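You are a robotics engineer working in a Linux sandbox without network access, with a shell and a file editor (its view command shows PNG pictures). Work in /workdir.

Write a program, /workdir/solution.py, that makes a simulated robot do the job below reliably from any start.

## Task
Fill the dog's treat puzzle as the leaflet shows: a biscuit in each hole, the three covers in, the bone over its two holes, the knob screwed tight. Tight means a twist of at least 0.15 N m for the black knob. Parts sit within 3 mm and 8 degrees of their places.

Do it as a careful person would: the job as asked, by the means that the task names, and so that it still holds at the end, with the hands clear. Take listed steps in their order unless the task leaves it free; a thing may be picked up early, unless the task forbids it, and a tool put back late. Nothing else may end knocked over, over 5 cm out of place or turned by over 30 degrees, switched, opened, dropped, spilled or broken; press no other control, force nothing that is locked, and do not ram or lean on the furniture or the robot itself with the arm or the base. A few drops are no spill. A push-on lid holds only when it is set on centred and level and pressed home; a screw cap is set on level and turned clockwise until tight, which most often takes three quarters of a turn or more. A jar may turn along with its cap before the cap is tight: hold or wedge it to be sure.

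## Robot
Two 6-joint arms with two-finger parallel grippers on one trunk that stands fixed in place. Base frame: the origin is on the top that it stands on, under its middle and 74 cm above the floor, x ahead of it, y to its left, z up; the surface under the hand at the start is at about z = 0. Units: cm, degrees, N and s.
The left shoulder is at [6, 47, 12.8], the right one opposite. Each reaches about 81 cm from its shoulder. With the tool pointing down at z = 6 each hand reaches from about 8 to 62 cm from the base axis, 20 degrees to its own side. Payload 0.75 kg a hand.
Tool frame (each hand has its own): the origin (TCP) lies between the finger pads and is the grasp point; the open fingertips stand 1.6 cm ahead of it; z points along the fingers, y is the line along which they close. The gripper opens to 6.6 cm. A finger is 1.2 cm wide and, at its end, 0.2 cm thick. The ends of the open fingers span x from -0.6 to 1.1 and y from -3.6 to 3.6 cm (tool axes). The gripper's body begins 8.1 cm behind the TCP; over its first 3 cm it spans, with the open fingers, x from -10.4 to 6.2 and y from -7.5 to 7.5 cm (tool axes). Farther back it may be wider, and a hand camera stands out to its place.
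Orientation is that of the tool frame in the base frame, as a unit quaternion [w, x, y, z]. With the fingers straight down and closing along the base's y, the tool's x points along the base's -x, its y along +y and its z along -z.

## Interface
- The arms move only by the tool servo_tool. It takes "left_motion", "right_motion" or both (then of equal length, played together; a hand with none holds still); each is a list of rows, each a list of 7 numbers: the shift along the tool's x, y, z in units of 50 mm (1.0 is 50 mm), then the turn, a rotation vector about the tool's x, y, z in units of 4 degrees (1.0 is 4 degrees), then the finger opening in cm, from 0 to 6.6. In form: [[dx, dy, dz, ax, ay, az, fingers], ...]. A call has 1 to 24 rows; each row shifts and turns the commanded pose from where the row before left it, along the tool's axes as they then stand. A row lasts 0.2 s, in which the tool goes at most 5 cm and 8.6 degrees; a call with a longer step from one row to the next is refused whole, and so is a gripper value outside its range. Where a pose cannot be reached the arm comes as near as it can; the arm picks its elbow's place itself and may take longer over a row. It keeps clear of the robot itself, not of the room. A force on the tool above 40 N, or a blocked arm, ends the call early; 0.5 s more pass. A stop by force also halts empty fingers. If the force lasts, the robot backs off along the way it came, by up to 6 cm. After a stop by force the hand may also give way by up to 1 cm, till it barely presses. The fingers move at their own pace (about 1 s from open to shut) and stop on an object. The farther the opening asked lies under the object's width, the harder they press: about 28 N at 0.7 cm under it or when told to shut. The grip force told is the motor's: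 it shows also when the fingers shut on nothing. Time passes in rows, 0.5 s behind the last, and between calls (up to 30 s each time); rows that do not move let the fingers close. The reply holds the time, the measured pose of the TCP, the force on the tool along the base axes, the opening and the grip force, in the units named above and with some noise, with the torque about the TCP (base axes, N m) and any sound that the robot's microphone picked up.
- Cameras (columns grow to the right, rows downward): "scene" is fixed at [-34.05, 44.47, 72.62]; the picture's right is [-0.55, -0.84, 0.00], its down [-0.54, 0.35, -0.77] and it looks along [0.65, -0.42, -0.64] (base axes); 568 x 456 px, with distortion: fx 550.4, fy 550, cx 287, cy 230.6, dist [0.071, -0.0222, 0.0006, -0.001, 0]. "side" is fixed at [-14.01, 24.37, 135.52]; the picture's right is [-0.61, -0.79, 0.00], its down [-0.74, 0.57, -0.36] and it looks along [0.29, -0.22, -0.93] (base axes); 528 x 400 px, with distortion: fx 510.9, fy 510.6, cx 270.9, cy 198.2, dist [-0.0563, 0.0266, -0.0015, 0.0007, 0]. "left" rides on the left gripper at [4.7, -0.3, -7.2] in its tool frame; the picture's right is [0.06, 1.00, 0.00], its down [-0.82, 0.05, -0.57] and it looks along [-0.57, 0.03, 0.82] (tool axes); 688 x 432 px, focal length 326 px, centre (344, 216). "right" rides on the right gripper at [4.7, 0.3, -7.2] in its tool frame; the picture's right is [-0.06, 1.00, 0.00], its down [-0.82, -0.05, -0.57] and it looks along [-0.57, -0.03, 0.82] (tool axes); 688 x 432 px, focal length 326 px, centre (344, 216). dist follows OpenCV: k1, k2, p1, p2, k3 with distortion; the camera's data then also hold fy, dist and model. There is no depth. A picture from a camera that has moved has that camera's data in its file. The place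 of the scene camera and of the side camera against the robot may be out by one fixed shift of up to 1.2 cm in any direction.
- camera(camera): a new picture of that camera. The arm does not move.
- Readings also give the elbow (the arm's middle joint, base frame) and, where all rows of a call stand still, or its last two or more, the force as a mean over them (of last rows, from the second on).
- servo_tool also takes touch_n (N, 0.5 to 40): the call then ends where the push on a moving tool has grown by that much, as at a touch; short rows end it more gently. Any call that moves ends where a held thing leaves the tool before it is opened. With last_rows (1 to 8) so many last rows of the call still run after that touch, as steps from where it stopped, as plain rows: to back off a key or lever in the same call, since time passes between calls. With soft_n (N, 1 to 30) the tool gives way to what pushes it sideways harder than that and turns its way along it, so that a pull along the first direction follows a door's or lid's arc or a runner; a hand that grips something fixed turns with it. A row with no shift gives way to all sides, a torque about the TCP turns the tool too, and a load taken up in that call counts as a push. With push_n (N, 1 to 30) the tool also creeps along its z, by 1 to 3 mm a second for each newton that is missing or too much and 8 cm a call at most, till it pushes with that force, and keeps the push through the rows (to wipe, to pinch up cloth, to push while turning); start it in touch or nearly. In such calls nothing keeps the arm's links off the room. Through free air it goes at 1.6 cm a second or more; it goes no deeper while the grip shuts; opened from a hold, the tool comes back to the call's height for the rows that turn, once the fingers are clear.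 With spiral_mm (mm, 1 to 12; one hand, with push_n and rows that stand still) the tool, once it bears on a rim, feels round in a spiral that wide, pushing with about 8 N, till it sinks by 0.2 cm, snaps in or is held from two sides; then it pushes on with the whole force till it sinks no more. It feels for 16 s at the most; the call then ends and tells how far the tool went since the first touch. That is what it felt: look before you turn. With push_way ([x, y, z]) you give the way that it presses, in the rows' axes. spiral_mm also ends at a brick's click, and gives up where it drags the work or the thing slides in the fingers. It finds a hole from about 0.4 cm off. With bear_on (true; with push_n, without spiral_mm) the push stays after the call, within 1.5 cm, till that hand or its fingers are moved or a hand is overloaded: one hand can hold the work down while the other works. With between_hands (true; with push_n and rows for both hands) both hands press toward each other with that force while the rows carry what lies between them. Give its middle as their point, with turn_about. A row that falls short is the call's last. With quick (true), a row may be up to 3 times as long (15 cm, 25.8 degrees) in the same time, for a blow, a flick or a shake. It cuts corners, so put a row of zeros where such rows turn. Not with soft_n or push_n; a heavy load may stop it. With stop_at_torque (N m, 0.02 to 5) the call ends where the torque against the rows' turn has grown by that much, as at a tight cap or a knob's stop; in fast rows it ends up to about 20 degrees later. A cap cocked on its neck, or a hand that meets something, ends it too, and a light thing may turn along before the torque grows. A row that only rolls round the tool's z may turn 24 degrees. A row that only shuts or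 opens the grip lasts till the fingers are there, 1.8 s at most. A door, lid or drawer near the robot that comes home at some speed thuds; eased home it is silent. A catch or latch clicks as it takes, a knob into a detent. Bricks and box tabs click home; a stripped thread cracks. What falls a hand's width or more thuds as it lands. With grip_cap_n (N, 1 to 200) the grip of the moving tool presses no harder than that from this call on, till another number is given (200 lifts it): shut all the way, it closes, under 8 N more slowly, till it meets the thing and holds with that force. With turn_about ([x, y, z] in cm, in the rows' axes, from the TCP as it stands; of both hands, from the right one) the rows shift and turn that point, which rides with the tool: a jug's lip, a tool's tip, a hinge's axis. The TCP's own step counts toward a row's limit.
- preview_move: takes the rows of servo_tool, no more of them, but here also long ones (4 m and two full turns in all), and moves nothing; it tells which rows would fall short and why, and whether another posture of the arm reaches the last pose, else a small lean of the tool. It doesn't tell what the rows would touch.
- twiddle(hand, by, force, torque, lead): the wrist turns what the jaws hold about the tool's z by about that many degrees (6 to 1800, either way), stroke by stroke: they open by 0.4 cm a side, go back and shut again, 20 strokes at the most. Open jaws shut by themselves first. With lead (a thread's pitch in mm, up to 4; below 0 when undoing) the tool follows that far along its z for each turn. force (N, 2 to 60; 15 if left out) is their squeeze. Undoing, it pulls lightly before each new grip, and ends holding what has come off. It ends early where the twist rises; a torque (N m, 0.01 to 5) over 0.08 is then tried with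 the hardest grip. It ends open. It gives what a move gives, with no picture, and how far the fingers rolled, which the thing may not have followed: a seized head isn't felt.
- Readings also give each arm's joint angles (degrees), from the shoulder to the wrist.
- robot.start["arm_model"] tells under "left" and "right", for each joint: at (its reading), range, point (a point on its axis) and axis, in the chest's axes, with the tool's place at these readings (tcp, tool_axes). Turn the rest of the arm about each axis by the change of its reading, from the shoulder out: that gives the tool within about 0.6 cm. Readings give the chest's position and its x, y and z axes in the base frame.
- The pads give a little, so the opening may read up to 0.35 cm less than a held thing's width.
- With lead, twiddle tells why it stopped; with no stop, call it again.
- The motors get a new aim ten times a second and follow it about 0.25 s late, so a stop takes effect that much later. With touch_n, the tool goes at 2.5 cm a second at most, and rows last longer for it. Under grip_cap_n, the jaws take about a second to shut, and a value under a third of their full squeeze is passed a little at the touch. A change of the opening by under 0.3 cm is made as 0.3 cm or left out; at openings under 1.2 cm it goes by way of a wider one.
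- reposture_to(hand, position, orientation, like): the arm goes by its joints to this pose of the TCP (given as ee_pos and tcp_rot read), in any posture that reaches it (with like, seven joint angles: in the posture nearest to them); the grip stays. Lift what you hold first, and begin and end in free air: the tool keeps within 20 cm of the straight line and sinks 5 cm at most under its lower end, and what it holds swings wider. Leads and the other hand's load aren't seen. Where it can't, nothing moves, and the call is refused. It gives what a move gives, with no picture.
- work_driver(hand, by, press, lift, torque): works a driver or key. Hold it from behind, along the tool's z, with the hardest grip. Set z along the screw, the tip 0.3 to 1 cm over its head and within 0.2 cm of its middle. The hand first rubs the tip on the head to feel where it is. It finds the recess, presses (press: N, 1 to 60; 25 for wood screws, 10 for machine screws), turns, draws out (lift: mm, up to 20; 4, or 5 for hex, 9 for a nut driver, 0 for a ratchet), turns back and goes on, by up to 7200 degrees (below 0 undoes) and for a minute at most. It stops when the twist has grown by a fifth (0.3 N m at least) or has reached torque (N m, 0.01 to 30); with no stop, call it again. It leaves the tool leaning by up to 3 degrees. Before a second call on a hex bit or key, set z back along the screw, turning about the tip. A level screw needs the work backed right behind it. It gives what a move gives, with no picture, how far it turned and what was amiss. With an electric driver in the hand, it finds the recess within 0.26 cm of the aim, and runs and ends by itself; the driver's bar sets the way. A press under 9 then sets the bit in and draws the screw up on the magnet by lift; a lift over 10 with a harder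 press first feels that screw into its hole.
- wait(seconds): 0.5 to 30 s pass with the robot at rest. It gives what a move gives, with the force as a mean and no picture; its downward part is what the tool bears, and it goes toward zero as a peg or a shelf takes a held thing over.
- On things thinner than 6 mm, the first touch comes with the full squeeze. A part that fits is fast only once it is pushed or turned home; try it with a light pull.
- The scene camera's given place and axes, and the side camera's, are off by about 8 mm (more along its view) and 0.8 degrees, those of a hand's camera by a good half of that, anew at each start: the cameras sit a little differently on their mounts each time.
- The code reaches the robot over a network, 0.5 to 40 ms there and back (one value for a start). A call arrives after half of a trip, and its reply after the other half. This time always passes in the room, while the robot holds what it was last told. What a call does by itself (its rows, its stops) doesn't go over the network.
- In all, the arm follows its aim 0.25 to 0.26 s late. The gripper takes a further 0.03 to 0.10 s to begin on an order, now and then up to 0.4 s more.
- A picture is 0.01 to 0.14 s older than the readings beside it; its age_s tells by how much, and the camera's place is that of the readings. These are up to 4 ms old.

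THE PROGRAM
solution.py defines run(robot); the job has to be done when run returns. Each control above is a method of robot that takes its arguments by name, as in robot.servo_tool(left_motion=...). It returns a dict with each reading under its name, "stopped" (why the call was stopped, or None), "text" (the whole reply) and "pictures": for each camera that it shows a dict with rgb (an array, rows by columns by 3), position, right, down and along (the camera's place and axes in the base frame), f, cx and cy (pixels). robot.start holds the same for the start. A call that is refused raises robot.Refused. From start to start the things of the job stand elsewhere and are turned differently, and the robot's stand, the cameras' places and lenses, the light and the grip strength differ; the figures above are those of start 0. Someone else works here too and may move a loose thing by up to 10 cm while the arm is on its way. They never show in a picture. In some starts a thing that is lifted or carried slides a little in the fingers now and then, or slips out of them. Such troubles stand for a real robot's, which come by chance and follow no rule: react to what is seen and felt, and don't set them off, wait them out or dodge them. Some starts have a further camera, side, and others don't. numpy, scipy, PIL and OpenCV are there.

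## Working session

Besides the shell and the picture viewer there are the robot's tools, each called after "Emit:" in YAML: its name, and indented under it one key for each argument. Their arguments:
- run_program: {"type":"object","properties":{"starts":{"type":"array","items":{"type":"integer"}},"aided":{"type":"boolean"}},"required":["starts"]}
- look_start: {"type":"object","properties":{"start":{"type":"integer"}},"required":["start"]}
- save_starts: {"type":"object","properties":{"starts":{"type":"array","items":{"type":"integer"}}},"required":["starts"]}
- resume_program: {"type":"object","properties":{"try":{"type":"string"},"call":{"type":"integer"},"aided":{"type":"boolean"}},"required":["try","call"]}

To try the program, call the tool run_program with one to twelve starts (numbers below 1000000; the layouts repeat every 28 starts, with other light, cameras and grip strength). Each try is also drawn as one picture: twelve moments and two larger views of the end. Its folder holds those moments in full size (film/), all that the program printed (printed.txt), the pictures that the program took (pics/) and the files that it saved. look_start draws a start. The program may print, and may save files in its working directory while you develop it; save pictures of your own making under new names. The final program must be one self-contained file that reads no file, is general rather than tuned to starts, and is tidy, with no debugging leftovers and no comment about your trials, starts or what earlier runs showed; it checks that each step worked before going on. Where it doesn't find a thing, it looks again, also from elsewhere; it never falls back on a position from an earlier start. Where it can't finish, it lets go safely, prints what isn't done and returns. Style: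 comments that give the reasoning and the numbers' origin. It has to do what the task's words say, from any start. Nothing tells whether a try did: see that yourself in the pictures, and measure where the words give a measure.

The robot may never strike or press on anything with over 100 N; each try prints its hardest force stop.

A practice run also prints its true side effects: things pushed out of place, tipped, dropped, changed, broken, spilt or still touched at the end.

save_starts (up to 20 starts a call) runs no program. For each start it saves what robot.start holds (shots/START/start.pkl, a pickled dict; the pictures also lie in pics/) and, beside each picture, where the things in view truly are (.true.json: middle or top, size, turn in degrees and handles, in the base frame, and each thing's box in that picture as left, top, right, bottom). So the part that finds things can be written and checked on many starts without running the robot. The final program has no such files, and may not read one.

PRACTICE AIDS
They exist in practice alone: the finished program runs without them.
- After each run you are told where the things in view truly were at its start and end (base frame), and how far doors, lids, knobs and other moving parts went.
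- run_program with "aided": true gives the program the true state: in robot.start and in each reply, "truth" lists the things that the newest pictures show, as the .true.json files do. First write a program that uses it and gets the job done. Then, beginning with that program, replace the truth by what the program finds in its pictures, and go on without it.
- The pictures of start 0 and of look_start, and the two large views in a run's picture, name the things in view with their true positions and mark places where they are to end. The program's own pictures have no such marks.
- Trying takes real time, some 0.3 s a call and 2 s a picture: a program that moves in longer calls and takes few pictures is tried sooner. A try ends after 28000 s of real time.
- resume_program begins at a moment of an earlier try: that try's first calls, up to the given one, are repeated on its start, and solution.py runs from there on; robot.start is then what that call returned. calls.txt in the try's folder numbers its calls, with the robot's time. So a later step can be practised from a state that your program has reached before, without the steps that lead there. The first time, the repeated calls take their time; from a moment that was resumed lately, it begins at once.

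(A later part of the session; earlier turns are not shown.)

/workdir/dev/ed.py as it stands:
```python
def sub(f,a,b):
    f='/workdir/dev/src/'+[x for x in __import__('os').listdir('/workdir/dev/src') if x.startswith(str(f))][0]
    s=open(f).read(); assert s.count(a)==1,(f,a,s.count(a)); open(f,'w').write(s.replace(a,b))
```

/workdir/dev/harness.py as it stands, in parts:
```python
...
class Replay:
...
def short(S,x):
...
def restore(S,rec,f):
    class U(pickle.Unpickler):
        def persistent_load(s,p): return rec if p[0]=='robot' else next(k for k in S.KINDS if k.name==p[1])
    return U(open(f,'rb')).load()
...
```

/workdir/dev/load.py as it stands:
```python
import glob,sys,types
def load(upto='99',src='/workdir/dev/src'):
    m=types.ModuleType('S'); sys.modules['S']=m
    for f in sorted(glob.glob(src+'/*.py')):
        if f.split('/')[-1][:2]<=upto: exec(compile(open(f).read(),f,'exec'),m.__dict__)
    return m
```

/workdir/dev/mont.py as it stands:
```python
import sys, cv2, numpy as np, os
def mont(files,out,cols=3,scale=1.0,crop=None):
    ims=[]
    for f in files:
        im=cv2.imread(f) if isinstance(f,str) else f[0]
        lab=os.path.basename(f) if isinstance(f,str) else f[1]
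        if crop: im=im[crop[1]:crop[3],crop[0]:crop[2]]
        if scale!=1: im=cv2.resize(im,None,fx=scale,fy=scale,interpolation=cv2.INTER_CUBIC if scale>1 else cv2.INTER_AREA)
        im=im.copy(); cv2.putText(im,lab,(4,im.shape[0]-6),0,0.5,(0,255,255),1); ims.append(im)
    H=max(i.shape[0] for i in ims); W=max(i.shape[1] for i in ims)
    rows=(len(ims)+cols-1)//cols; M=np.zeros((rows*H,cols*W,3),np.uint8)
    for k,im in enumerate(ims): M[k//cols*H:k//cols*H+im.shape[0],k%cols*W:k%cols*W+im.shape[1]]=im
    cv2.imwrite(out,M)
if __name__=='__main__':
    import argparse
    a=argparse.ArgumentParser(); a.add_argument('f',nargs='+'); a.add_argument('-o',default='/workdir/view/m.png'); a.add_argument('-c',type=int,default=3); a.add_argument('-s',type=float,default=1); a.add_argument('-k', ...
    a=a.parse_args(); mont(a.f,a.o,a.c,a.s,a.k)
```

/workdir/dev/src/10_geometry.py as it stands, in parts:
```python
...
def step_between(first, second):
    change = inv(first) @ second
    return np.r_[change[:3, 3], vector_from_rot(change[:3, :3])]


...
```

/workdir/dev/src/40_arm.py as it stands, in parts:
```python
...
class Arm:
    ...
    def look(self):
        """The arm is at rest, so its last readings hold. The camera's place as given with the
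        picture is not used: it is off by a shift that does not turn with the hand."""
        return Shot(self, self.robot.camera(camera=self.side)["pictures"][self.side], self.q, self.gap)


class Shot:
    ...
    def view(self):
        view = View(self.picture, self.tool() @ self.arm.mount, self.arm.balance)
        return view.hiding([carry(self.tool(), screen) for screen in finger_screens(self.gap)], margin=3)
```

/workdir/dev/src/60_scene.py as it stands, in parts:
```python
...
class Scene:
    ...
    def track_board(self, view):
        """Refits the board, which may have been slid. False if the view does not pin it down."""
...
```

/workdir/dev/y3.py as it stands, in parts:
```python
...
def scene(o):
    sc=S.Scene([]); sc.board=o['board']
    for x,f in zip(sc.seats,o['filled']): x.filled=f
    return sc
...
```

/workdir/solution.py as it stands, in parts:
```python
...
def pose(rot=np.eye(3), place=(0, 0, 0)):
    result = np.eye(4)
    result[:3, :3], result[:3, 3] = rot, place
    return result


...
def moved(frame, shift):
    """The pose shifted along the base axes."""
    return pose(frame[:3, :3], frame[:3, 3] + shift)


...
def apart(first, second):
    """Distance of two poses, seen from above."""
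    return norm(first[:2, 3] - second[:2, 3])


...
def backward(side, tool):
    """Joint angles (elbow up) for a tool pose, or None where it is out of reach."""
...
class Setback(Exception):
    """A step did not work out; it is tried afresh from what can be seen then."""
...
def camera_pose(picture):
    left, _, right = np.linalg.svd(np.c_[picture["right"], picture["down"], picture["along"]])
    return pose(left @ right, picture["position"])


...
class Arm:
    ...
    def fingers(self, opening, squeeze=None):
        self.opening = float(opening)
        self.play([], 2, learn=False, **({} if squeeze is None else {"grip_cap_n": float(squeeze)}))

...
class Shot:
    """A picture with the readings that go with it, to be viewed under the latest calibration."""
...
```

View /workdir/view/m.png

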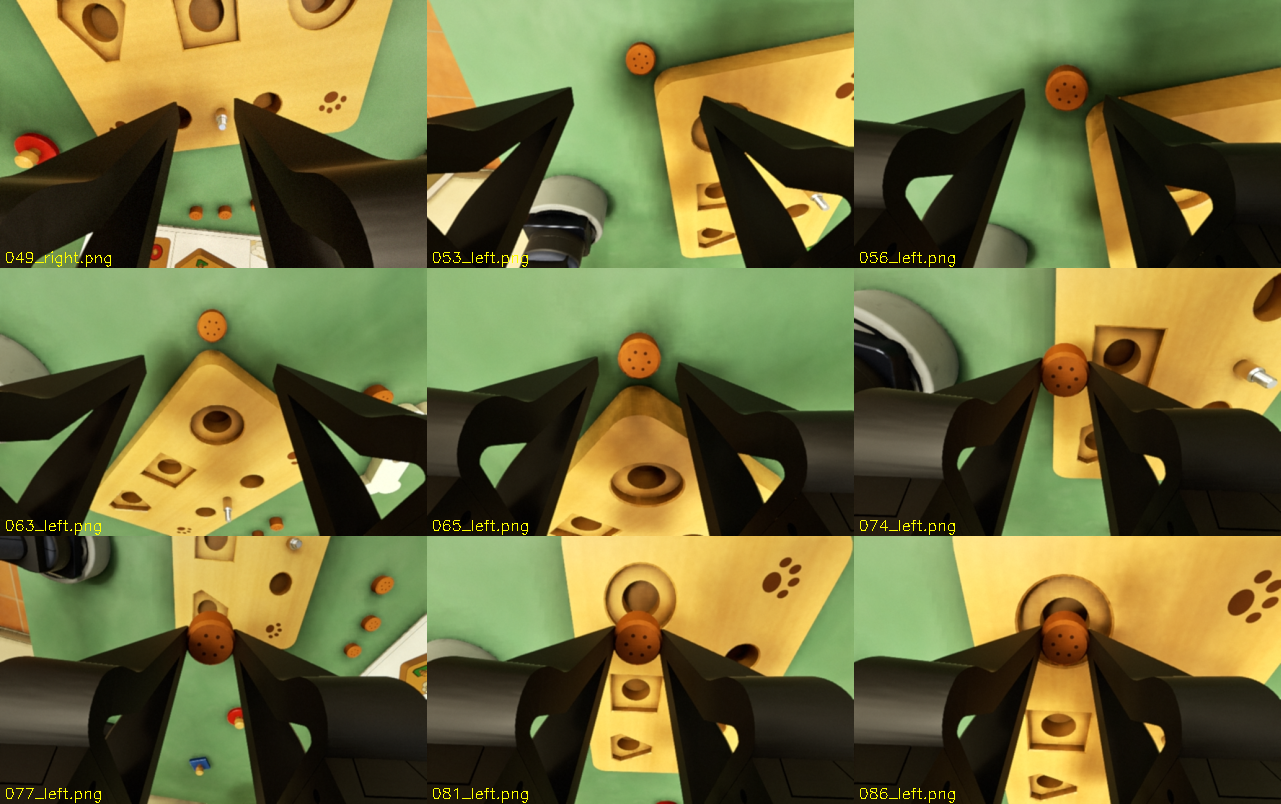

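```bash
cd /workdir/dev; sed -n 1,95p src/60_scene.py; sed -n 135,266p src/60_scene.py
```

```text
# ---------------------------------------------------------------------------
# What is known of the table: where things lie, and what the hands must keep clear of.
# ---------------------------------------------------------------------------


class Thing:
    def __init__(self, kind, placed):
        self.kind, self.pose = kind, placed


def solids_of(things):
    return [corners for thing in things for corners in thing.kind.shape.corners_at(thing.pose)]


class Seat:
    """A part's place in the board's frame. rim: the height at which it first meets the board."""

    def __init__(self, kind, centre, height, rim, name):
        self.kind, self.local, self.rim, self.name = kind, upright(*centre, height), rim, name
        self.filled = False


def leaflet_steps():
    """The seats in the order of the leaflet."""
    seats = [Seat(BISCUIT, centre, -HOLE_DEPTH, -RECESS_DEPTH, f"biscuit under the {kind.name}")
             for kind, (centre, _) in RECESSES.items()]
    seats += [Seat(BISCUIT, centre, -HOLE_DEPTH, 0, f"{which} biscuit under the bone")
              for which, centre in zip(("first", "second"), PLAIN_HOLES)]
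    seats += [Seat(kind, centre, -RECESS_DEPTH, 0, kind.name) for kind, (centre, _) in RECESSES.items()]
    return seats + [Seat(BONE, STUD, 0, STUD_HEIGHT, "bone"), Seat(KNOB, STUD, BONE.height, STUD_HEIGHT, "knob")]


def rod(start, end, radius):
    """An eight-sided bar between two points, as a shape and its pose."""
    start, end = np.array(start, float), np.array(end, float)
    along = unit(end - start)
    across = unit(np.cross(along, (0.02, 1, 0.03)))
    octagon = circle(radius / np.cos(np.pi / 8), count=16)[1::2]
    shape = Shape().solid(None, octagon, [(0, 0), (0, norm(end - start))], 0)
    return shape, pose(np.c_[across, np.cross(along, across), along], start)


# The robot's trunk, which leans back, the columns under its shoulders, and the plates under those.
ROBOT_PARTS = [rod((0, 0, 0), (0, 0, 4.5), 6.0), rod((0, 0, 0), (0, 0, 9), 4.5), rod((0, 0, 8), (-18, 0, 48), 3.0)]
ROBOT_PARTS += [rod((x, y, 0), (x, y, 17), 6.0) for x, y, _ in SHOULDER.values()]
FOOT_PLATES = [rod((x, y, 0), (x, y, 1.5), 10.0) for x, y, _ in SHOULDER.values()]

# Walls stand close beyond the table top. It is sure to cover the first area, which ends with the
# arms' feet, and is taken to go on towards the second only as far as it has been seen to.
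SURE_AREA = np.array([[-6.0, -55.0], [70.0, 55.0]])
WIDEST_AREA = np.array([[-14.0, -80.0], [80.0, 80.0]])


def ground_grid(area, cell):
    return np.stack(np.meshgrid(*(np.arange(*ends, cell) for ends in area.T), indexing="ij"), -1)


def best_sighting(view, kind, fits, least_score, least_share):
    """The pose that most edges agree with, if they are enough of those in view and of all that face the camera."""
    best = max(fits, key=lambda fit: fit.count * fit.score, default=None)
    if best is None or best.score < least_score:
        return None
    facing = len(kind.shape.seen_from(carry(inv(best.pose), view.camera[:3, 3]))["point"])
    return best.pose if best.count > least_share * facing else None


def locate(view, kind, near, radius, any_yaw=False, least_score=0.45):
    """The pose of a part within radius of a known one; None if it is not there.
    A true fit scores 0.6 to 0.95, the less where the light hides the creases."""
    turns = np.arange(0, kind.period, 10) - kind.period / 2 if any_yaw and kind.period else [0]
    depth, lean = (0.3, 1.0) if lean_of(near) < 1 else (0.7, 8.0)
    fits = []
    for start in match_poses(view, kind.shape, [near @ upright(0, 0, 0, turn) for turn in turns], radius)[:3]:
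        ray = start[:3, 3] - view.camera[:3, 3]
        start = moved(start, ray * (near[2, 3] - start[2, 3]) / ray[2])
        fits.append(fit_shape(view, kind.shape, start, [1, 1, depth, lean, lean, 10 if kind.period else 0.1]))
    fits = [fit for fit in fits if abs(fit.pose[2, 3] - near[2, 3]) < 0.4 + depth]
    return best_sighting(view, kind, fits, least_score, 0.3)


def locate_fallen(view, kind, place):
    """The pose of a part that lies any way up, with its middle about at the place; or None."""
    # Biscuit and bone are the same either way up; an overturned cover rests at 125 degrees.
    leans = (20, 45, 90) if kind in (BISCUIT, BONE) else (20, 45, 90, 125, 180)
    tips = [np.eye(3)] + [rot_z(way) @ rot_y(lean) @ rot_z(-way) for lean in leans for way in range(0, 360, 30)]
    turned = [tip @ rot_z(turn) for tip in tips for turn in range(0, kind.period or 1, 15)]
    eye = view.camera[:3, 3]
    middles = [place + (eye - place) * rise / (eye - place)[2] for rise in (0, 1.5)]
    poses = [pose(rot, middle - rot[:, 2] * kind.height / 2) for rot in turned for middle in middles]
    spread = [2, 2, 2, 25, 25, 25 if kind.period else 0.1]
    fits = [fit_shape(view, kind.shape, start, spread, reaches=(10, 8, 6, 4, 2, 2))
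            for start in match_poses(view, kind.shape, poses, 0.6 + 0.3 * kind.radius)[:30]]
    return best_sighting(view, kind, [fit for fit in fits if -0.6 < kind.lowest(fit.pose) < 7], 0.6, 0.45)



    def on_board(self, points):
        return (abs(carry(inv(self.board), points)[..., :2]) < BOARD_HALF).all(-1)

    def distrust(self, place, radius):
        """Marks the table round a place as having to be looked at again."""
        self.unseen |= norm(self.spots[:, :2] - place[:2], axis=1) < radius

    def tall_things(self, arm, with_other_arm=True):
        """All that stands higher than the parts, as (shape, pose), without this arm."""
        things = list(ROBOT_PARTS)
        if self.leaflet is not None:
            things.append((LEAFLET, self.leaflet @ LEAFLET_UPRIGHT))
        for other in self.arms:
            if with_other_arm and other is not arm:
                elbow, wrist, tool = arm_chain(other.side, other.q + other.offsets)
                things += [rod(SHOULDER[other.side], elbow, 5.0), rod(elbow, wrist, 5.0),
                           rod(*carry(tool, [(0, 0, 2), (0, 0, -24)]), 6.0),
                           rod(*carry(tool, [(-2, 0, -7), (-2, 0, -14)]), 9.0)]
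        return things

    def obstacles(self, arm, but=None, near_margin=0.1, with_other_arm=True):
        bodies = [(shape, placed, self.margin + self.doubt) for shape, placed in self.tall_things(arm, with_other_arm)]
        bodies += [(shape, placed, near_margin) for shape, placed in FOOT_PLATES]
        if self.board is not None:
            bodies.append((BOARD, self.board, near_margin + self.doubt))
            bodies += [(thing.kind.shape, thing.pose, near_margin)
                       for thing in self.loose + self.seated() if but not in (thing, thing.kind)]
        return Obstacles(bodies, self.area)

    def clear_view(self, view, arm):
        """The view without what might be mistaken for a part: the leaflet's drawings, the robot."""
        things = self.tall_things(arm) + FOOT_PLATES
        return view.hiding([corners for shape, placed in things for corners in shape.corners_at(placed)])

    def board_shapes(self):
        """How the board may look with its parts on. They hide marks, but their own edges tell its place
        to 0.1 cm. The knob's do not, as it comes down the thread; the bone may swing round the stud."""
        shape, on = BOARD, {seat.kind: seat.local for seat in self.seats if seat.filled}
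        for kind in (kind for kind in (*RECESSES, KNOB) if kind in on):
            shape = shape.joined(kind.shape.above(np.inf if kind is KNOB else 0.7), on[kind])
        if BONE not in on:
            return [shape]
        return [shape.joined(BONE.shape, upright(*STUD, 0, turn)) for turn in np.arange(-9, 9.1, 1.5)]

    def track_board(self, view):
        """Refits the board, which may have been slid. False if the view does not pin it down."""
        expected, spread = upright(*self.board[:2, 3], BOARD_TOP, yaw_of(self.board)), [0.5, 0.5, 0.12, 0.3, 0.3, 1.5]

        def merit(fit):
            """Of two fits that are about as good, the nearer one is the likelier."""
            return fit.count * fit.score * (1 - min(norm((fit.pose - expected)[:2, 3]), 0.4))

        fit, shape = max(((fit_shape(view, shape, expected, spread, reaches=(10, 6, 4, 2, 2)), shape)
                          for shape in self.board_shapes()), key=lambda pair: pair[0].count)
        # With few marks in view the fit can catch on a neighbouring edge, so it is begun again from all round.
        starts = [expected] + [moved(fit.pose, shift) for shift in at_height(circle(0.17, count=6), 0)]
        fit = max(fit, *(fit_shape(view, shape, expected, spread, start, (4, 3, 2, 2)) for start in starts), key=merit)
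        if fit.score < 0.7:
            fit = find_board(view, [2, 2, 0.15, 0.3, 0.3, 5])
            if fit is None:
                return False
        if fit.count > 25:
            self.board = fit.pose
        variance = inv(fit.information[np.ix_([0, 1, 5], [0, 1, 5])] + 1e-6 * np.eye(3))
        return bool((np.sqrt(np.diag(variance)) < (0.06, 0.06, 0.5)).all())

    def survey(self, view, arm):
        """Enters the parts that a view shows on the table, and ticks off the area seen."""
        whole = self.clear_view(view, arm)
        view = whole.hiding(BOARD.corners_at(self.board))
        on_board = self.on_board(self.spots)
        pixels = view.project(self.spots + BOARD_TOP * np.outer(on_board, UP))[:, None] + circle(12, count=6)
        shown = np.where(on_board, *(pick_pixels(each.free, pixels).min(1) > 0.99 for each in (whole, view)))
        self.unseen &= ~(shown & (norm(self.spots - view.camera[:3, 3], axis=1) < 55))
        self._widen_area(view)
        view = view.hiding(solids_of(thing for thing in self.loose if lean_of(thing.pose) > 1))
        for kind in KINDS:
            radius = 0.5 + 0.4 * kind.radius
            least_score = 0.72 if kind is KNOB else 0.58  # dark corners pass for the knob with up to 0.7
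            for place in self._blobs(view, kind) if kind not in self.fallen else ():
                found = locate(view, kind, upright(*place[:2]), radius, any_yaw=True, least_score=least_score)
                if found is not None:
                    self.enter(kind, levelled(found))
                    if kind is not BISCUIT:  # a cover's handle might pass for a biscuit, the bone's hole for the knob
                        view = view.hiding(kind.shape.corners_at(found), 0)

    def suspects(self, view, arm, kind):
        """Places, on the table or on the board, with a part's colour that no known part accounts for."""
        known = [thing for thing in self.loose + self.seated() if thing.kind is kind or thing.kind in RECESSES]
        return self._blobs(self.clear_view(view, arm).hiding(solids_of(known), 4), kind)

    def _widen_area(self, view):
        grid = ground_grid(WIDEST_AREA, 1.0)
        ground = np.dstack([grid, np.zeros(grid.shape[:2])])
        green = pick_pixels(view.maps["table"] * view.free, view.project(ground)) > 0.95
        green &= norm(ground - view.camera[:3, 3], axis=2) < 2.5 * view.camera[2, 3]  # not at a grazing angle
        green = cv2.morphologyEx(green.astype(np.uint8), cv2.MORPH_OPEN, np.ones((7, 7))) > 0
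        known = np.vstack([self.area, grid[green]])
        self.area = np.array([known.min(0), known.max(0)])

    def _blobs(self, view, kind):
        """Places of the patches of the part's colour that are about its size, the best fitting first."""
        mask = ((view.maps[kind.colour] > 0.5) & (view.free > 0)).astype(np.uint8)
        _, _, stats, middles = cv2.connectedComponentsWithStats(cv2.morphologyEx(mask, cv2.MORPH_OPEN, np.ones((3, 3))))
        high, low = view.on_plane(middles[1:], BOARD_TOP + 0.8), view.on_plane(middles[1:], 0.8)
        places = np.where(self.on_board(high)[:, None], high, low)
        local = carry(inv(view.camera), places)
        sizes = stats[1:, cv2.CC_STAT_AREA] * (local[:, 2] / view.focal) ** 2 / kind.footprint
        inside = ((places[:, :2] > self.area[0]) & (places[:, :2] < self.area[1])).all(1)
        fitting = inside & (norm(local, axis=1) < 60) & (sizes > 0.15) & (sizes < 4)
        return places[fitting][np.argsort(abs(np.log(sizes[fitting])))]

    def enter(self, kind, placed):
        """Notes a part. There is one of each kind, but for the biscuits."""
        if kind in (BISCUIT, BONE) and placed[2, 2] < 0:
            placed = placed @ pose(rot_x(180), kind.height * UP)
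        if lean_of(placed) < 3.5:  # less than this is the picture's error, as is a part deep in the table
            placed = levelled(moved(placed, max(0, -0.25 - placed[2, 3]) * UP))
        for seat in self.seats:
            there = norm(step_between(self.board @ seat.local, placed)[:3]) < 0.8
            if seat.kind is kind is BISCUIT and there and lean_of(placed) < 20:
                seat.filled = True
                return
        for thing in self.loose:
            if thing.kind is kind and (kind is not BISCUIT or apart(thing.pose, placed) < 2.0):
                # Of the turns that look alike, the one that keeps a planned grip valid.
                turn = yaw_of(inv(placed) @ thing.pose)
                thing.pose = placed @ upright(0, 0, 0, turn - wrap(turn, kind.period) if kind.period else turn)
                return
        self.loose.append(Thing(kind, placed))
```

```bash
cd /workdir/dev; grep -n "def find_board" -A32 src/30_vision.py | cut -d- -f2- | cut -c1-130; cat > c15.py <<'EOF'
"""track_board on the first sight of each part: how far does it move the (unmoved) board?"""
import glob,re,sys,time,numpy as np,harness
from load import load
S=load(); out=[]
for d in sorted(sum((glob.glob('/workdir/runs/%s_*'%a) for a in sys.argv[1:]),[])):
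    rb=harness.Replay(d); row=[]
    for l in open(d+'/out.txt'):
        m=re.match(r'#(\d+) +sight . .* 2.00 -> ',l)
        if not m: continue
        n=int(m[1]); job=harness.restore(S,rb,d+'/st/%d.pkl'%n); rb.i=n-1; a=job.arms[rb.log[n-1][1]['camera']=='right']; v=a.look().view()
        b=job.scene.board; t=time.process_time(); ok=job.scene.track_board(v); t=time.process_time()-t; st=S.step_between(b,job.scene.board)
        out.append((np.linalg.norm(st[:2]),abs(st[2]),abs(st[5]),ok,t))
        if out[-1][0]>.25 or out[-1][2]>1: print(d[-3:],n,ok,st)
o=np.array(out); print(len(o),'pinned',o[:,3].mean(),'updated',(o[:,0]>0).mean(),'pct',np.percentile(o[:,:3],[50,90,99,100],axis=0),'cpu',o[:,4].mean(),o[:,4].max())
EOF
export OMP_NUM_THREADS=1; (timeout 550 python c15.py 045 046 > /tmp/a.txt 2>&1 &); timeout 550 python c15.py 042 041 > /tmp/b.txt 2>&1; sleep 5; cat /tmp/a.txt /tmp/b.txt
```

```text
202:def find_board(view, spread):
    """Looks for the board anywhere in the picture; None if it is not there."""
    cell = 0.5
    xs, ys = np.arange(-25, 85, cell), np.arange(-75, 75, cell)
    ground = at_height(np.stack(np.meshgrid(xs, ys), -1).reshape(-1, 2), BOARD_TOP)
    pixels = view.project(ground).reshape(len(ys), len(xs), 2)
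    wood, free = pick_pixels(view.maps["wood"], pixels), pick_pixels(view.free, pixels)
    if (wood * free).sum() * cell**2 < 30:
        return None
    # Seen from straight above, wood should fill the outline and end there, and holes be dark.
    light = -pick_pixels(view.maps["dark"], pixels)
    bright = ramp(light - np.percentile(light[wood * free > 0.5], 70), -0.9, -0.3)
    plan = (wood * (0.4 + 0.6 * bright) - 0.45) * free
    template = np.zeros((88, 88), np.float32)
    template[19:69, 9:79] = -1
    template[25:63, 15:73] = 1
    for x, y in PLAIN_HOLES + tuple(centre for centre, _ in RECESSES.values()):
        cv2.circle(template, (round(43.5 + x / cell), round(43.5 + y / cell)), 3, -2, -1)
    peaks = []
    for yaw in range(0, 360, 6):
        turned = cv2.warpAffine(template, cv2.getRotationMatrix2D((43.5, 43.5), -yaw, 1), (88, 88))
        _, height, _, (column, row) = cv2.minMaxLoc(cv2.matchTemplate(plan, turned, cv2.TM_CCORR))
        peaks.append((height, upright(xs[column] + 43.5 * cell, ys[row] + 43.5 * cell, BOARD_TOP, yaw)))
    fits = [fit_shape(view, BOARD, placed, spread, reaches=(14, 12, 9, 6, 4, 2, 2))
            for _, placed in sorted(peaks, key=lambda peak: -peak[0])[:8]]
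    best = max(fits, key=lambda fit: fit.count * fit.score)
    return best if best.score > 0.7 and best.count > 110 else None
320 44 True [-0.02  0.25 -0.   -0.11 -0.08  0.15]
320 64 True [-0.29  0.03 -0.11 -0.2   0.13  0.05]
320 87 True [-0.38  0.04 -0.06 -0.11  0.04 -0.2 ]
320 113 True [-0.15  0.23 -0.08 -0.27 -0.12  0.11]
320 141 True [-0.27 -0.03 -0.11 -0.41  0.24 -0.02]
320 198 True [ 0.25 -0.01  0.1  -0.06 -0.03 -0.07]
320 378 True [-0.43 -0.06 -0.05  0.16  0.01  0.2 ]
322 244 True [-0.12 -0.26 -0.09 -0.25 -0.03  0.03]
325 127 True [-0.39 -0.   -0.11  0.08 -0.04  0.22]
406 373 True [-0.02  0.26  0.02 -0.15  0.04 -0.17]
406 635 False [ 0.44  0.09 -0.07  0.31  0.08  0.14]
409 329 True [-0.22  0.15 -0.09 -0.17 -0.21 -0.18]
406 118 True [-0.1  -0.26 -0.04 -0.02 -0.1   0.02]
409 118 True [-0.35  0.03 -0.04 -0.01 -0.04  0.15]
501 162 True [ 0.25 -0.24  0.05 -0.18 -0.12  0.06]
502 43 False [ 0.27  0.08  0.02  0.01 -0.01 -0.14]
502 132 True [ 0.26 -0.14  0.   -0.16 -0.14 -0.04]
504 43 True [ 4.64 -6.61  0.    0.01 -0.06 -0.86]
504 119 True [-0.32 -0.01 -0.1  -0.03  0.03  0.01]
t95 220 True [-0.17 -0.25 -0.    0.07 -0.1  -0.01]
156 pinned 0.5961538461538461 updated 0.9294871794871795 pct [[0.09 0.02 0.04]
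 [0.27 0.1  0.2 ]
 [0.44 0.15 0.45]
 [8.08 0.18 0.86]] cpu 0.19783636419871808 1.192316199000004
320 44 True [-0.03  0.25 -0.02 -0.08 -0.07  0.13]
320 69 True [-0.35 -0.1  -0.08 -0.12  0.11 -0.19]
320 114 True [-0.31  0.21 -0.15  0.02 -0.05 -0.14]
320 134 False [-0.61 -0.09 -0.06 -0.1   0.16 -0.21]
322 186 True [ 0.    0.31  0.04  0.19  0.07 -0.28]
322 386 False [ 0.25  0.18 -0.01  0.11  0.2   0.29]
323 348 True [-0.25 -0.03 -0.14  0.16  0.54  0.12]
324 196 True [ 0.14 -0.4  -0.12  0.38 -0.1  -0.21]
324 225 True [-0.21 -0.23  0.07  0.27  0.03 -0.25]
324 258 True [-0.38  0.11 -0.12  0.71  0.43  0.11]
325 120 True [-0.28 -0.07 -0.08 -0.   -0.01  0.4 ]
326 119 True [-0.2   0.36 -0.1  -0.04 -0.11  0.07]
326 212 True [ 0.45 -0.07  0.03  0.05  0.01  0.16]
326 269 True [-0.43  0.04 -0.04  0.35 -0.01 -0.17]
327 342 True [ 0.26  0.08  0.    0.01 -0.02 -0.08]
331 158 False [-0.28  0.2   0.04 -0.03  0.02 -0.12]
333 154 True [-0.25  0.11  0.02 -0.07  0.14  0.14]
338 191 False [-0.33  0.46  0.01 -0.05 -0.    0.03]
338 244 True [ 0.43  0.13 -0.06  0.05 -0.07 -0.2 ]
338 300 True [ 0.08  0.35 -0.05 -0.15  0.05 -0.23]
339 158 False [-0.29 -0.18 -0.06 -0.03 -0.05 -0.26]
340 213 True [ 0.26 -0.19 -0.06 -0.01 -0.13 -0.18]
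340 364 False [-0.15 -0.29 -0.09 -0.15 -0.11 -0.12]
340 396 True [0.33 0.08 0.24 0.28 0.24 0.12]
343 113 True [-0.32 -0.04 -0.03 -0.14  0.15  0.37]
344 164 False [-0.07  0.31 -0.02 -0.04  0.12 -0.04]
345 124 False [-0.17 -0.29 -0.04 -0.02 -0.13 -0.26]
347 188 True [-0.13 -0.22 -0.01  0.22 -0.39 -0.52]
228 pinned 0.4692982456140351 updated 0.8903508771929824 pct [[0.06 0.01 0.03]
 [0.28 0.1  0.22]
 [0.45 0.17 0.41]
 [0.62 0.24 0.52]] cpu 0.18690767293859653 1.1903117870000006
```

```bash
cd /workdir/dev; export OMP_NUM_THREADS=1; grep -n "def apart" -A4 src/10_geometry.py; grep -n "shunned" src/70_plan.py; sed 's/ 2.00 -> / 0.80 -> /; s/>.25 or out\[-1\]\[2\]>1/>.6 or out[-1][2]>1.5/' c15.py > c15b.py
(timeout 550 python c15b.py 045 046 > /tmp/a.txt 2>&1 &); timeout 550 python c15b.py 042 041 > /tmp/b.txt 2>&1; sleep 3; cat /tmp/a.txt /tmp/b.txt
d=../runs/051_start633; python - <<'EOF'
import glob,json
print(' '.join('%s:%.0f,%.0f,%.0f'%(f.split('/')[-1][:5],*json.load(open(f))['position']) for f in sorted(glob.glob('/workdir/runs/051_start633/pics/*t.json')) if 190<int(f.split('/')[-1][:3])<300))
EOF
```

```text
94:def apart(first, second):
95-    """Distance of two poses, seen from above."""
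96-    return norm(first[:2, 3] - second[:2, 3])
97-
98-
84:    failures = [step_between(failed, tool) for failed in arm.shunned]
148 pinned 0.27702702702702703 updated 0.8716216216216216 pct [[0.   0.   0.  ]
 [0.22 0.06 0.16]
 [0.35 0.12 0.31]
 [0.47 0.14 0.35]] cpu 0.12646187824324323 1.0022468129999993
225 pinned 0.15555555555555556 updated 0.8355555555555556 pct [[0.   0.   0.  ]
 [0.18 0.05 0.16]
 [0.34 0.16 0.34]
 [0.45 0.19 0.49]] cpu 0.12804376035111126 1.1140946280000037
196_l:29,13,17 200_l:30,14,14 206_l:30,13,18 209_r:32,-22,17 212_r:32,-22,14 220_r:17,-3,18 226_r:17,-3,15 234_r:17,-2,19 238_l:17,9,34 240_l:18,6,23 244_r:17,-4,21 246_r:17,-4,17 254_r:17,-3,19 258_r:17,-3,15 274_r:17,-2,18 276_r:29,-40,18 278_r:29,-39,13 287_r:26,-3,18 290_r:27,-3,15 299_r:27,-2,18
```

```bash
cd /workdir/dev; p=../runs/051_start633/pics; python mont.py $p/220_right.png $p/226_right.png $p/234_right.png $p/240_left.png $p/244_right.png $p/246_right.png $p/254_right.png $p/258_right.png $p/274_right.png -c 3 -s 1.0 -k 144 20 544 260
```

```text
(no output)
```

View /workdir/view/m.png

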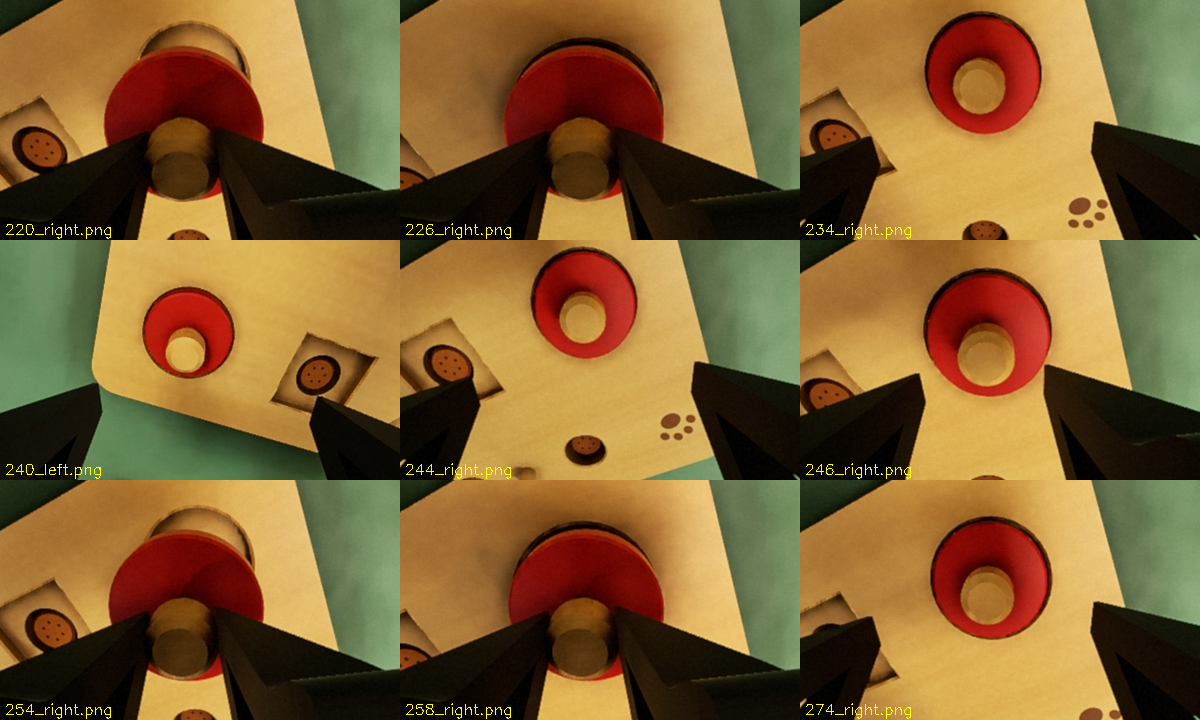

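```bash
cd /workdir/dev; sed -n 78,92p src/70_plan.py; python - <<'EOF'
from ed import sub
sub(60,'''    def survey(self, view, arm):
''','''    def board_has_moved(self, view):
        """For views from aside, which place the board up to 0.6 cm wrong: only a larger move is noted."""
        before = self.board
        self.track_board(view)
        if apart(before, self.board) < 1.0:
            self.board = before
        return self.board is not before

    def survey(self, view, arm):
''')
sub(80,'''        """Measures a part's place afresh. Raises a setback if it has gone or been moved."""
        scene, view = self.scene, arm.look().view()
''','''        """Measures a part's place afresh. Raises a setback if it has gone or been moved,
        or if the board has, which may then lie under the fingers."""
        scene, view = self.scene, arm.look().view()
        if scene.board_has_moved(view):
            raise Setback("the board is not where it was")
''')
EOF
python build.py; cp ../solution.py sol_v5.py; cp loader.py ../solution.py
```

```text
        return np.inf
    room = hand_room(arm, tool, points, obstacles)
    if room > 0:
        room = min(room, hand_room(arm, moved(tool, rise * UP), points, obstacles))
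    if room <= 0:
        return np.inf
    failures = [step_between(failed, tool) for failed in arm.shunned]
    cost = sum(12 * np.exp(-(norm(step[:3]) / 5) ** 2 - (norm(step[3:]) / 20) ** 2) for step in failures)
    cost += 15 * max(0, 0.4 - room_at_shoulder(arm, tool))
    return cost + (max(0, 50 - top[2]) / 10) ** 2 + (top[5] / 110) ** 2 + (top[3] / 40) ** 2 + 4 * max(0, 0.6 - room)


class Move:
    """One arm's way to take a part and set it down: its grip, the goal, and the part's turn there."""

2302 lines
```

Emit:
run_program:
  starts: [624,504]
  aided: true

```text
start 624: the program ran to its end; ended at 687 s after 437 calls; force stops 0; side effects: none; picture: runs/052_start624/film.png
truly, at the start (base frame, cm): treat puzzle board middle [19.9, -1.1, 3.2], turned -76.0 degrees; round dog biscuit middle [46.5, 3.4, 0.8], turned 101.0 degrees; round dog biscuit middle [43.7, 8.7, 0.8], turned 77.0 degrees; round dog biscuit middle [47.2, -1.8, 0.8], turned 124.0 degrees; round dog biscuit middle [24.5, 29.8, 0.8], turned 91.0 degrees; round dog biscuit middle [8.4, 20.2, 0.8], turned 166.0 degrees; round cover middle [34.7, -24.6, 1.7], turned 166.0 degrees; square cover middle [32.0, -46.0, 1.7], turned -146.0 degrees; triangle cover middle [39.2, -11.1, 1.7], turned 28.0 degrees; wooden bone middle [35.5, 29.6, 0.8], turned -29.0 degrees; black knob middle [46.4, -29.0, 1.1], turned 32.0 degrees; leaflet middle [63.0, -1.3, 13.3], turned -96.0 degrees
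truly, at the end (base frame, cm): treat puzzle board middle [19.8, -1.5, 3.2], turned -77.0 degrees; round dog biscuit middle [17.2, -11.5, 1.8], turned 72.0 degrees; round dog biscuit middle [15.7, -2.4, 1.8], turned 48.0 degrees; round dog biscuit middle [25.6, -5.0, 1.8], turned 143.0 degrees; round dog biscuit middle [23.6, 4.2, 1.8], turned 63.0 degrees; round dog biscuit middle [13.5, 6.5, 1.8], turned -179.0 degrees; round cover middle [13.6, 6.5, 4.4], turned -151.0 degrees; square cover middle [15.7, -2.5, 4.4], turned -77.0 degrees; triangle cover middle [16.8, -11.1, 4.4], turned 44.0 degrees; wooden bone middle [24.6, -0.3, 4.3], turned -76.0 degrees; black knob middle [24.6, -0.3, 6.1], turned -48.0 degrees

start 504: the program ran to its end; ended at 660 s after 441 calls; force stops 0; side effects: none; picture: runs/052_start504/film.png
truly, at the start (base frame, cm): treat puzzle board middle [32.6, 2.9, 3.2], turned -102.0 degrees; round dog biscuit middle [52.0, 29.5, 0.8], turned -111.0 degrees; round dog biscuit middle [13.4, 14.2, 0.8], turned -65.0 degrees; round dog biscuit middle [18.0, 32.0, 0.8], turned 168.0 degrees; round dog biscuit middle [44.4, 29.8, 0.8], turned 33.0 degrees; round dog biscuit middle [10.6, 27.5, 0.8], turned -10.0 degrees; round cover middle [43.7, -20.1, 1.7], turned 164.0 degrees; square cover middle [17.7, -19.0, 1.7], turned -106.0 degrees; triangle cover middle [27.4, -31.3, 1.7], turned 42.0 degrees; wooden bone middle [31.6, 25.9, 0.8], turned 176.0 degrees; black knob middle [12.5, 2.5, 1.1], turned 104.0 degrees; leaflet middle [61.4, -9.7, 13.3], turned -81.0 degrees
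truly, at the end (base frame, cm): treat puzzle board middle [32.5, 3.0, 3.2], turned -102.0 degrees; round dog biscuit middle [38.3, 6.7, 1.8], turned -144.0 degrees; round dog biscuit middle [26.0, -5.0, 1.8], turned -59.0 degrees; round dog biscuit middle [28.4, 3.9, 1.8], turned 152.0 degrees; round dog biscuit middle [36.4, -2.6, 1.8], turned 4.0 degrees; round dog biscuit middle [30.2, 12.9, 1.8], turned 20.0 degrees; round cover middle [30.2, 12.8, 4.4], turned -169.0 degrees; square cover middle [28.4, 3.8, 4.4], turned -102.0 degrees; triangle cover middle [25.8, -4.6, 4.4], turned 19.0 degrees; wooden bone middle [37.4, 2.0, 4.3], turned 78.0 degrees; black knob middle [37.4, 2.0, 6.1], turned 33.0 degrees; leaflet middle [61.4, -9.7, 13.3], turned -81.0 degrees
```

```bash
cd /workdir/dev; cp sol_v5.py ../solution.py; grep -hE "SETBACK|Done|Giving|! call.*force|Trace" ../runs/052_start*/out.txt | cut -c1-200; grep -n -B3 -A8 "board is not where" ../runs/052_start624/out.txt | cut -c1-200 | head -30
```

```text
Done: all parts sit in their places and the knob is tight.
Done: all parts sit in their places and the knob is tight.
```

```bash
cd /workdir/dev; export OMP_NUM_THREADS=1; cat > c16.py <<'EOF'
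import re,json,cv2,numpy as np,harness
from load import load
S=load(); d='/workdir/runs/052_start624'; rb=harness.Replay(d)
n=int(next(re.match(r'#(\d+)',l)[1] for l in open(d+'/out.txt') if re.match(r'#(\d+) +sight ',l)))
for k in ('053','056'):
    job=harness.restore(S,rb,d+'/st/%d.pkl'%n); a=job.arms[0]; f='/workdir/runs/051_start624/pics/%s_left.'%k
    p=json.load(open(f+'json')); p['rgb']=cv2.imread(f+'png')[...,::-1]
    mine=rb.log[n-1][2]['pictures']['left']; read=S.pose(S.camera_pose(p)[:3,:3],p['position'])@S.inv(S.camera_pose(mine))@a.read_pose
    v=S.Shot(a,p,S.backward('left',read),6.6 if k=='053' else 4.2).view(); b=job.scene.board
    print(k,job.scene.board_has_moved(v),harness.short(S,b),'->',harness.short(S,job.scene.board))
d='/workdir/runs/046_start504'; rb=harness.Replay(d); job=harness.restore(S,rb,d+'/st/43.pkl'); rb.i=42; v=job.arms[rb.log[42][1]['camera']=='right'].look().view()
print('504',job.scene.board_has_moved(v),harness.short(S,job.scene.board))
EOF
python c16.py; cmp ../solution.py sol_v5.py && echo "solution = v5"
```

```text
053 True [19.11 -1.32 3.50|-75.6 0.0] -> [21.67 7.49 3.41|-74.9 0.1]
056 False [19.11 -1.32 3.50|-75.6 0.0] -> [19.11 -1.32 3.50|-75.6 0.0]
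504 True [24.97 -0.17 3.50|-103.2 0.1]
solution = v5
```

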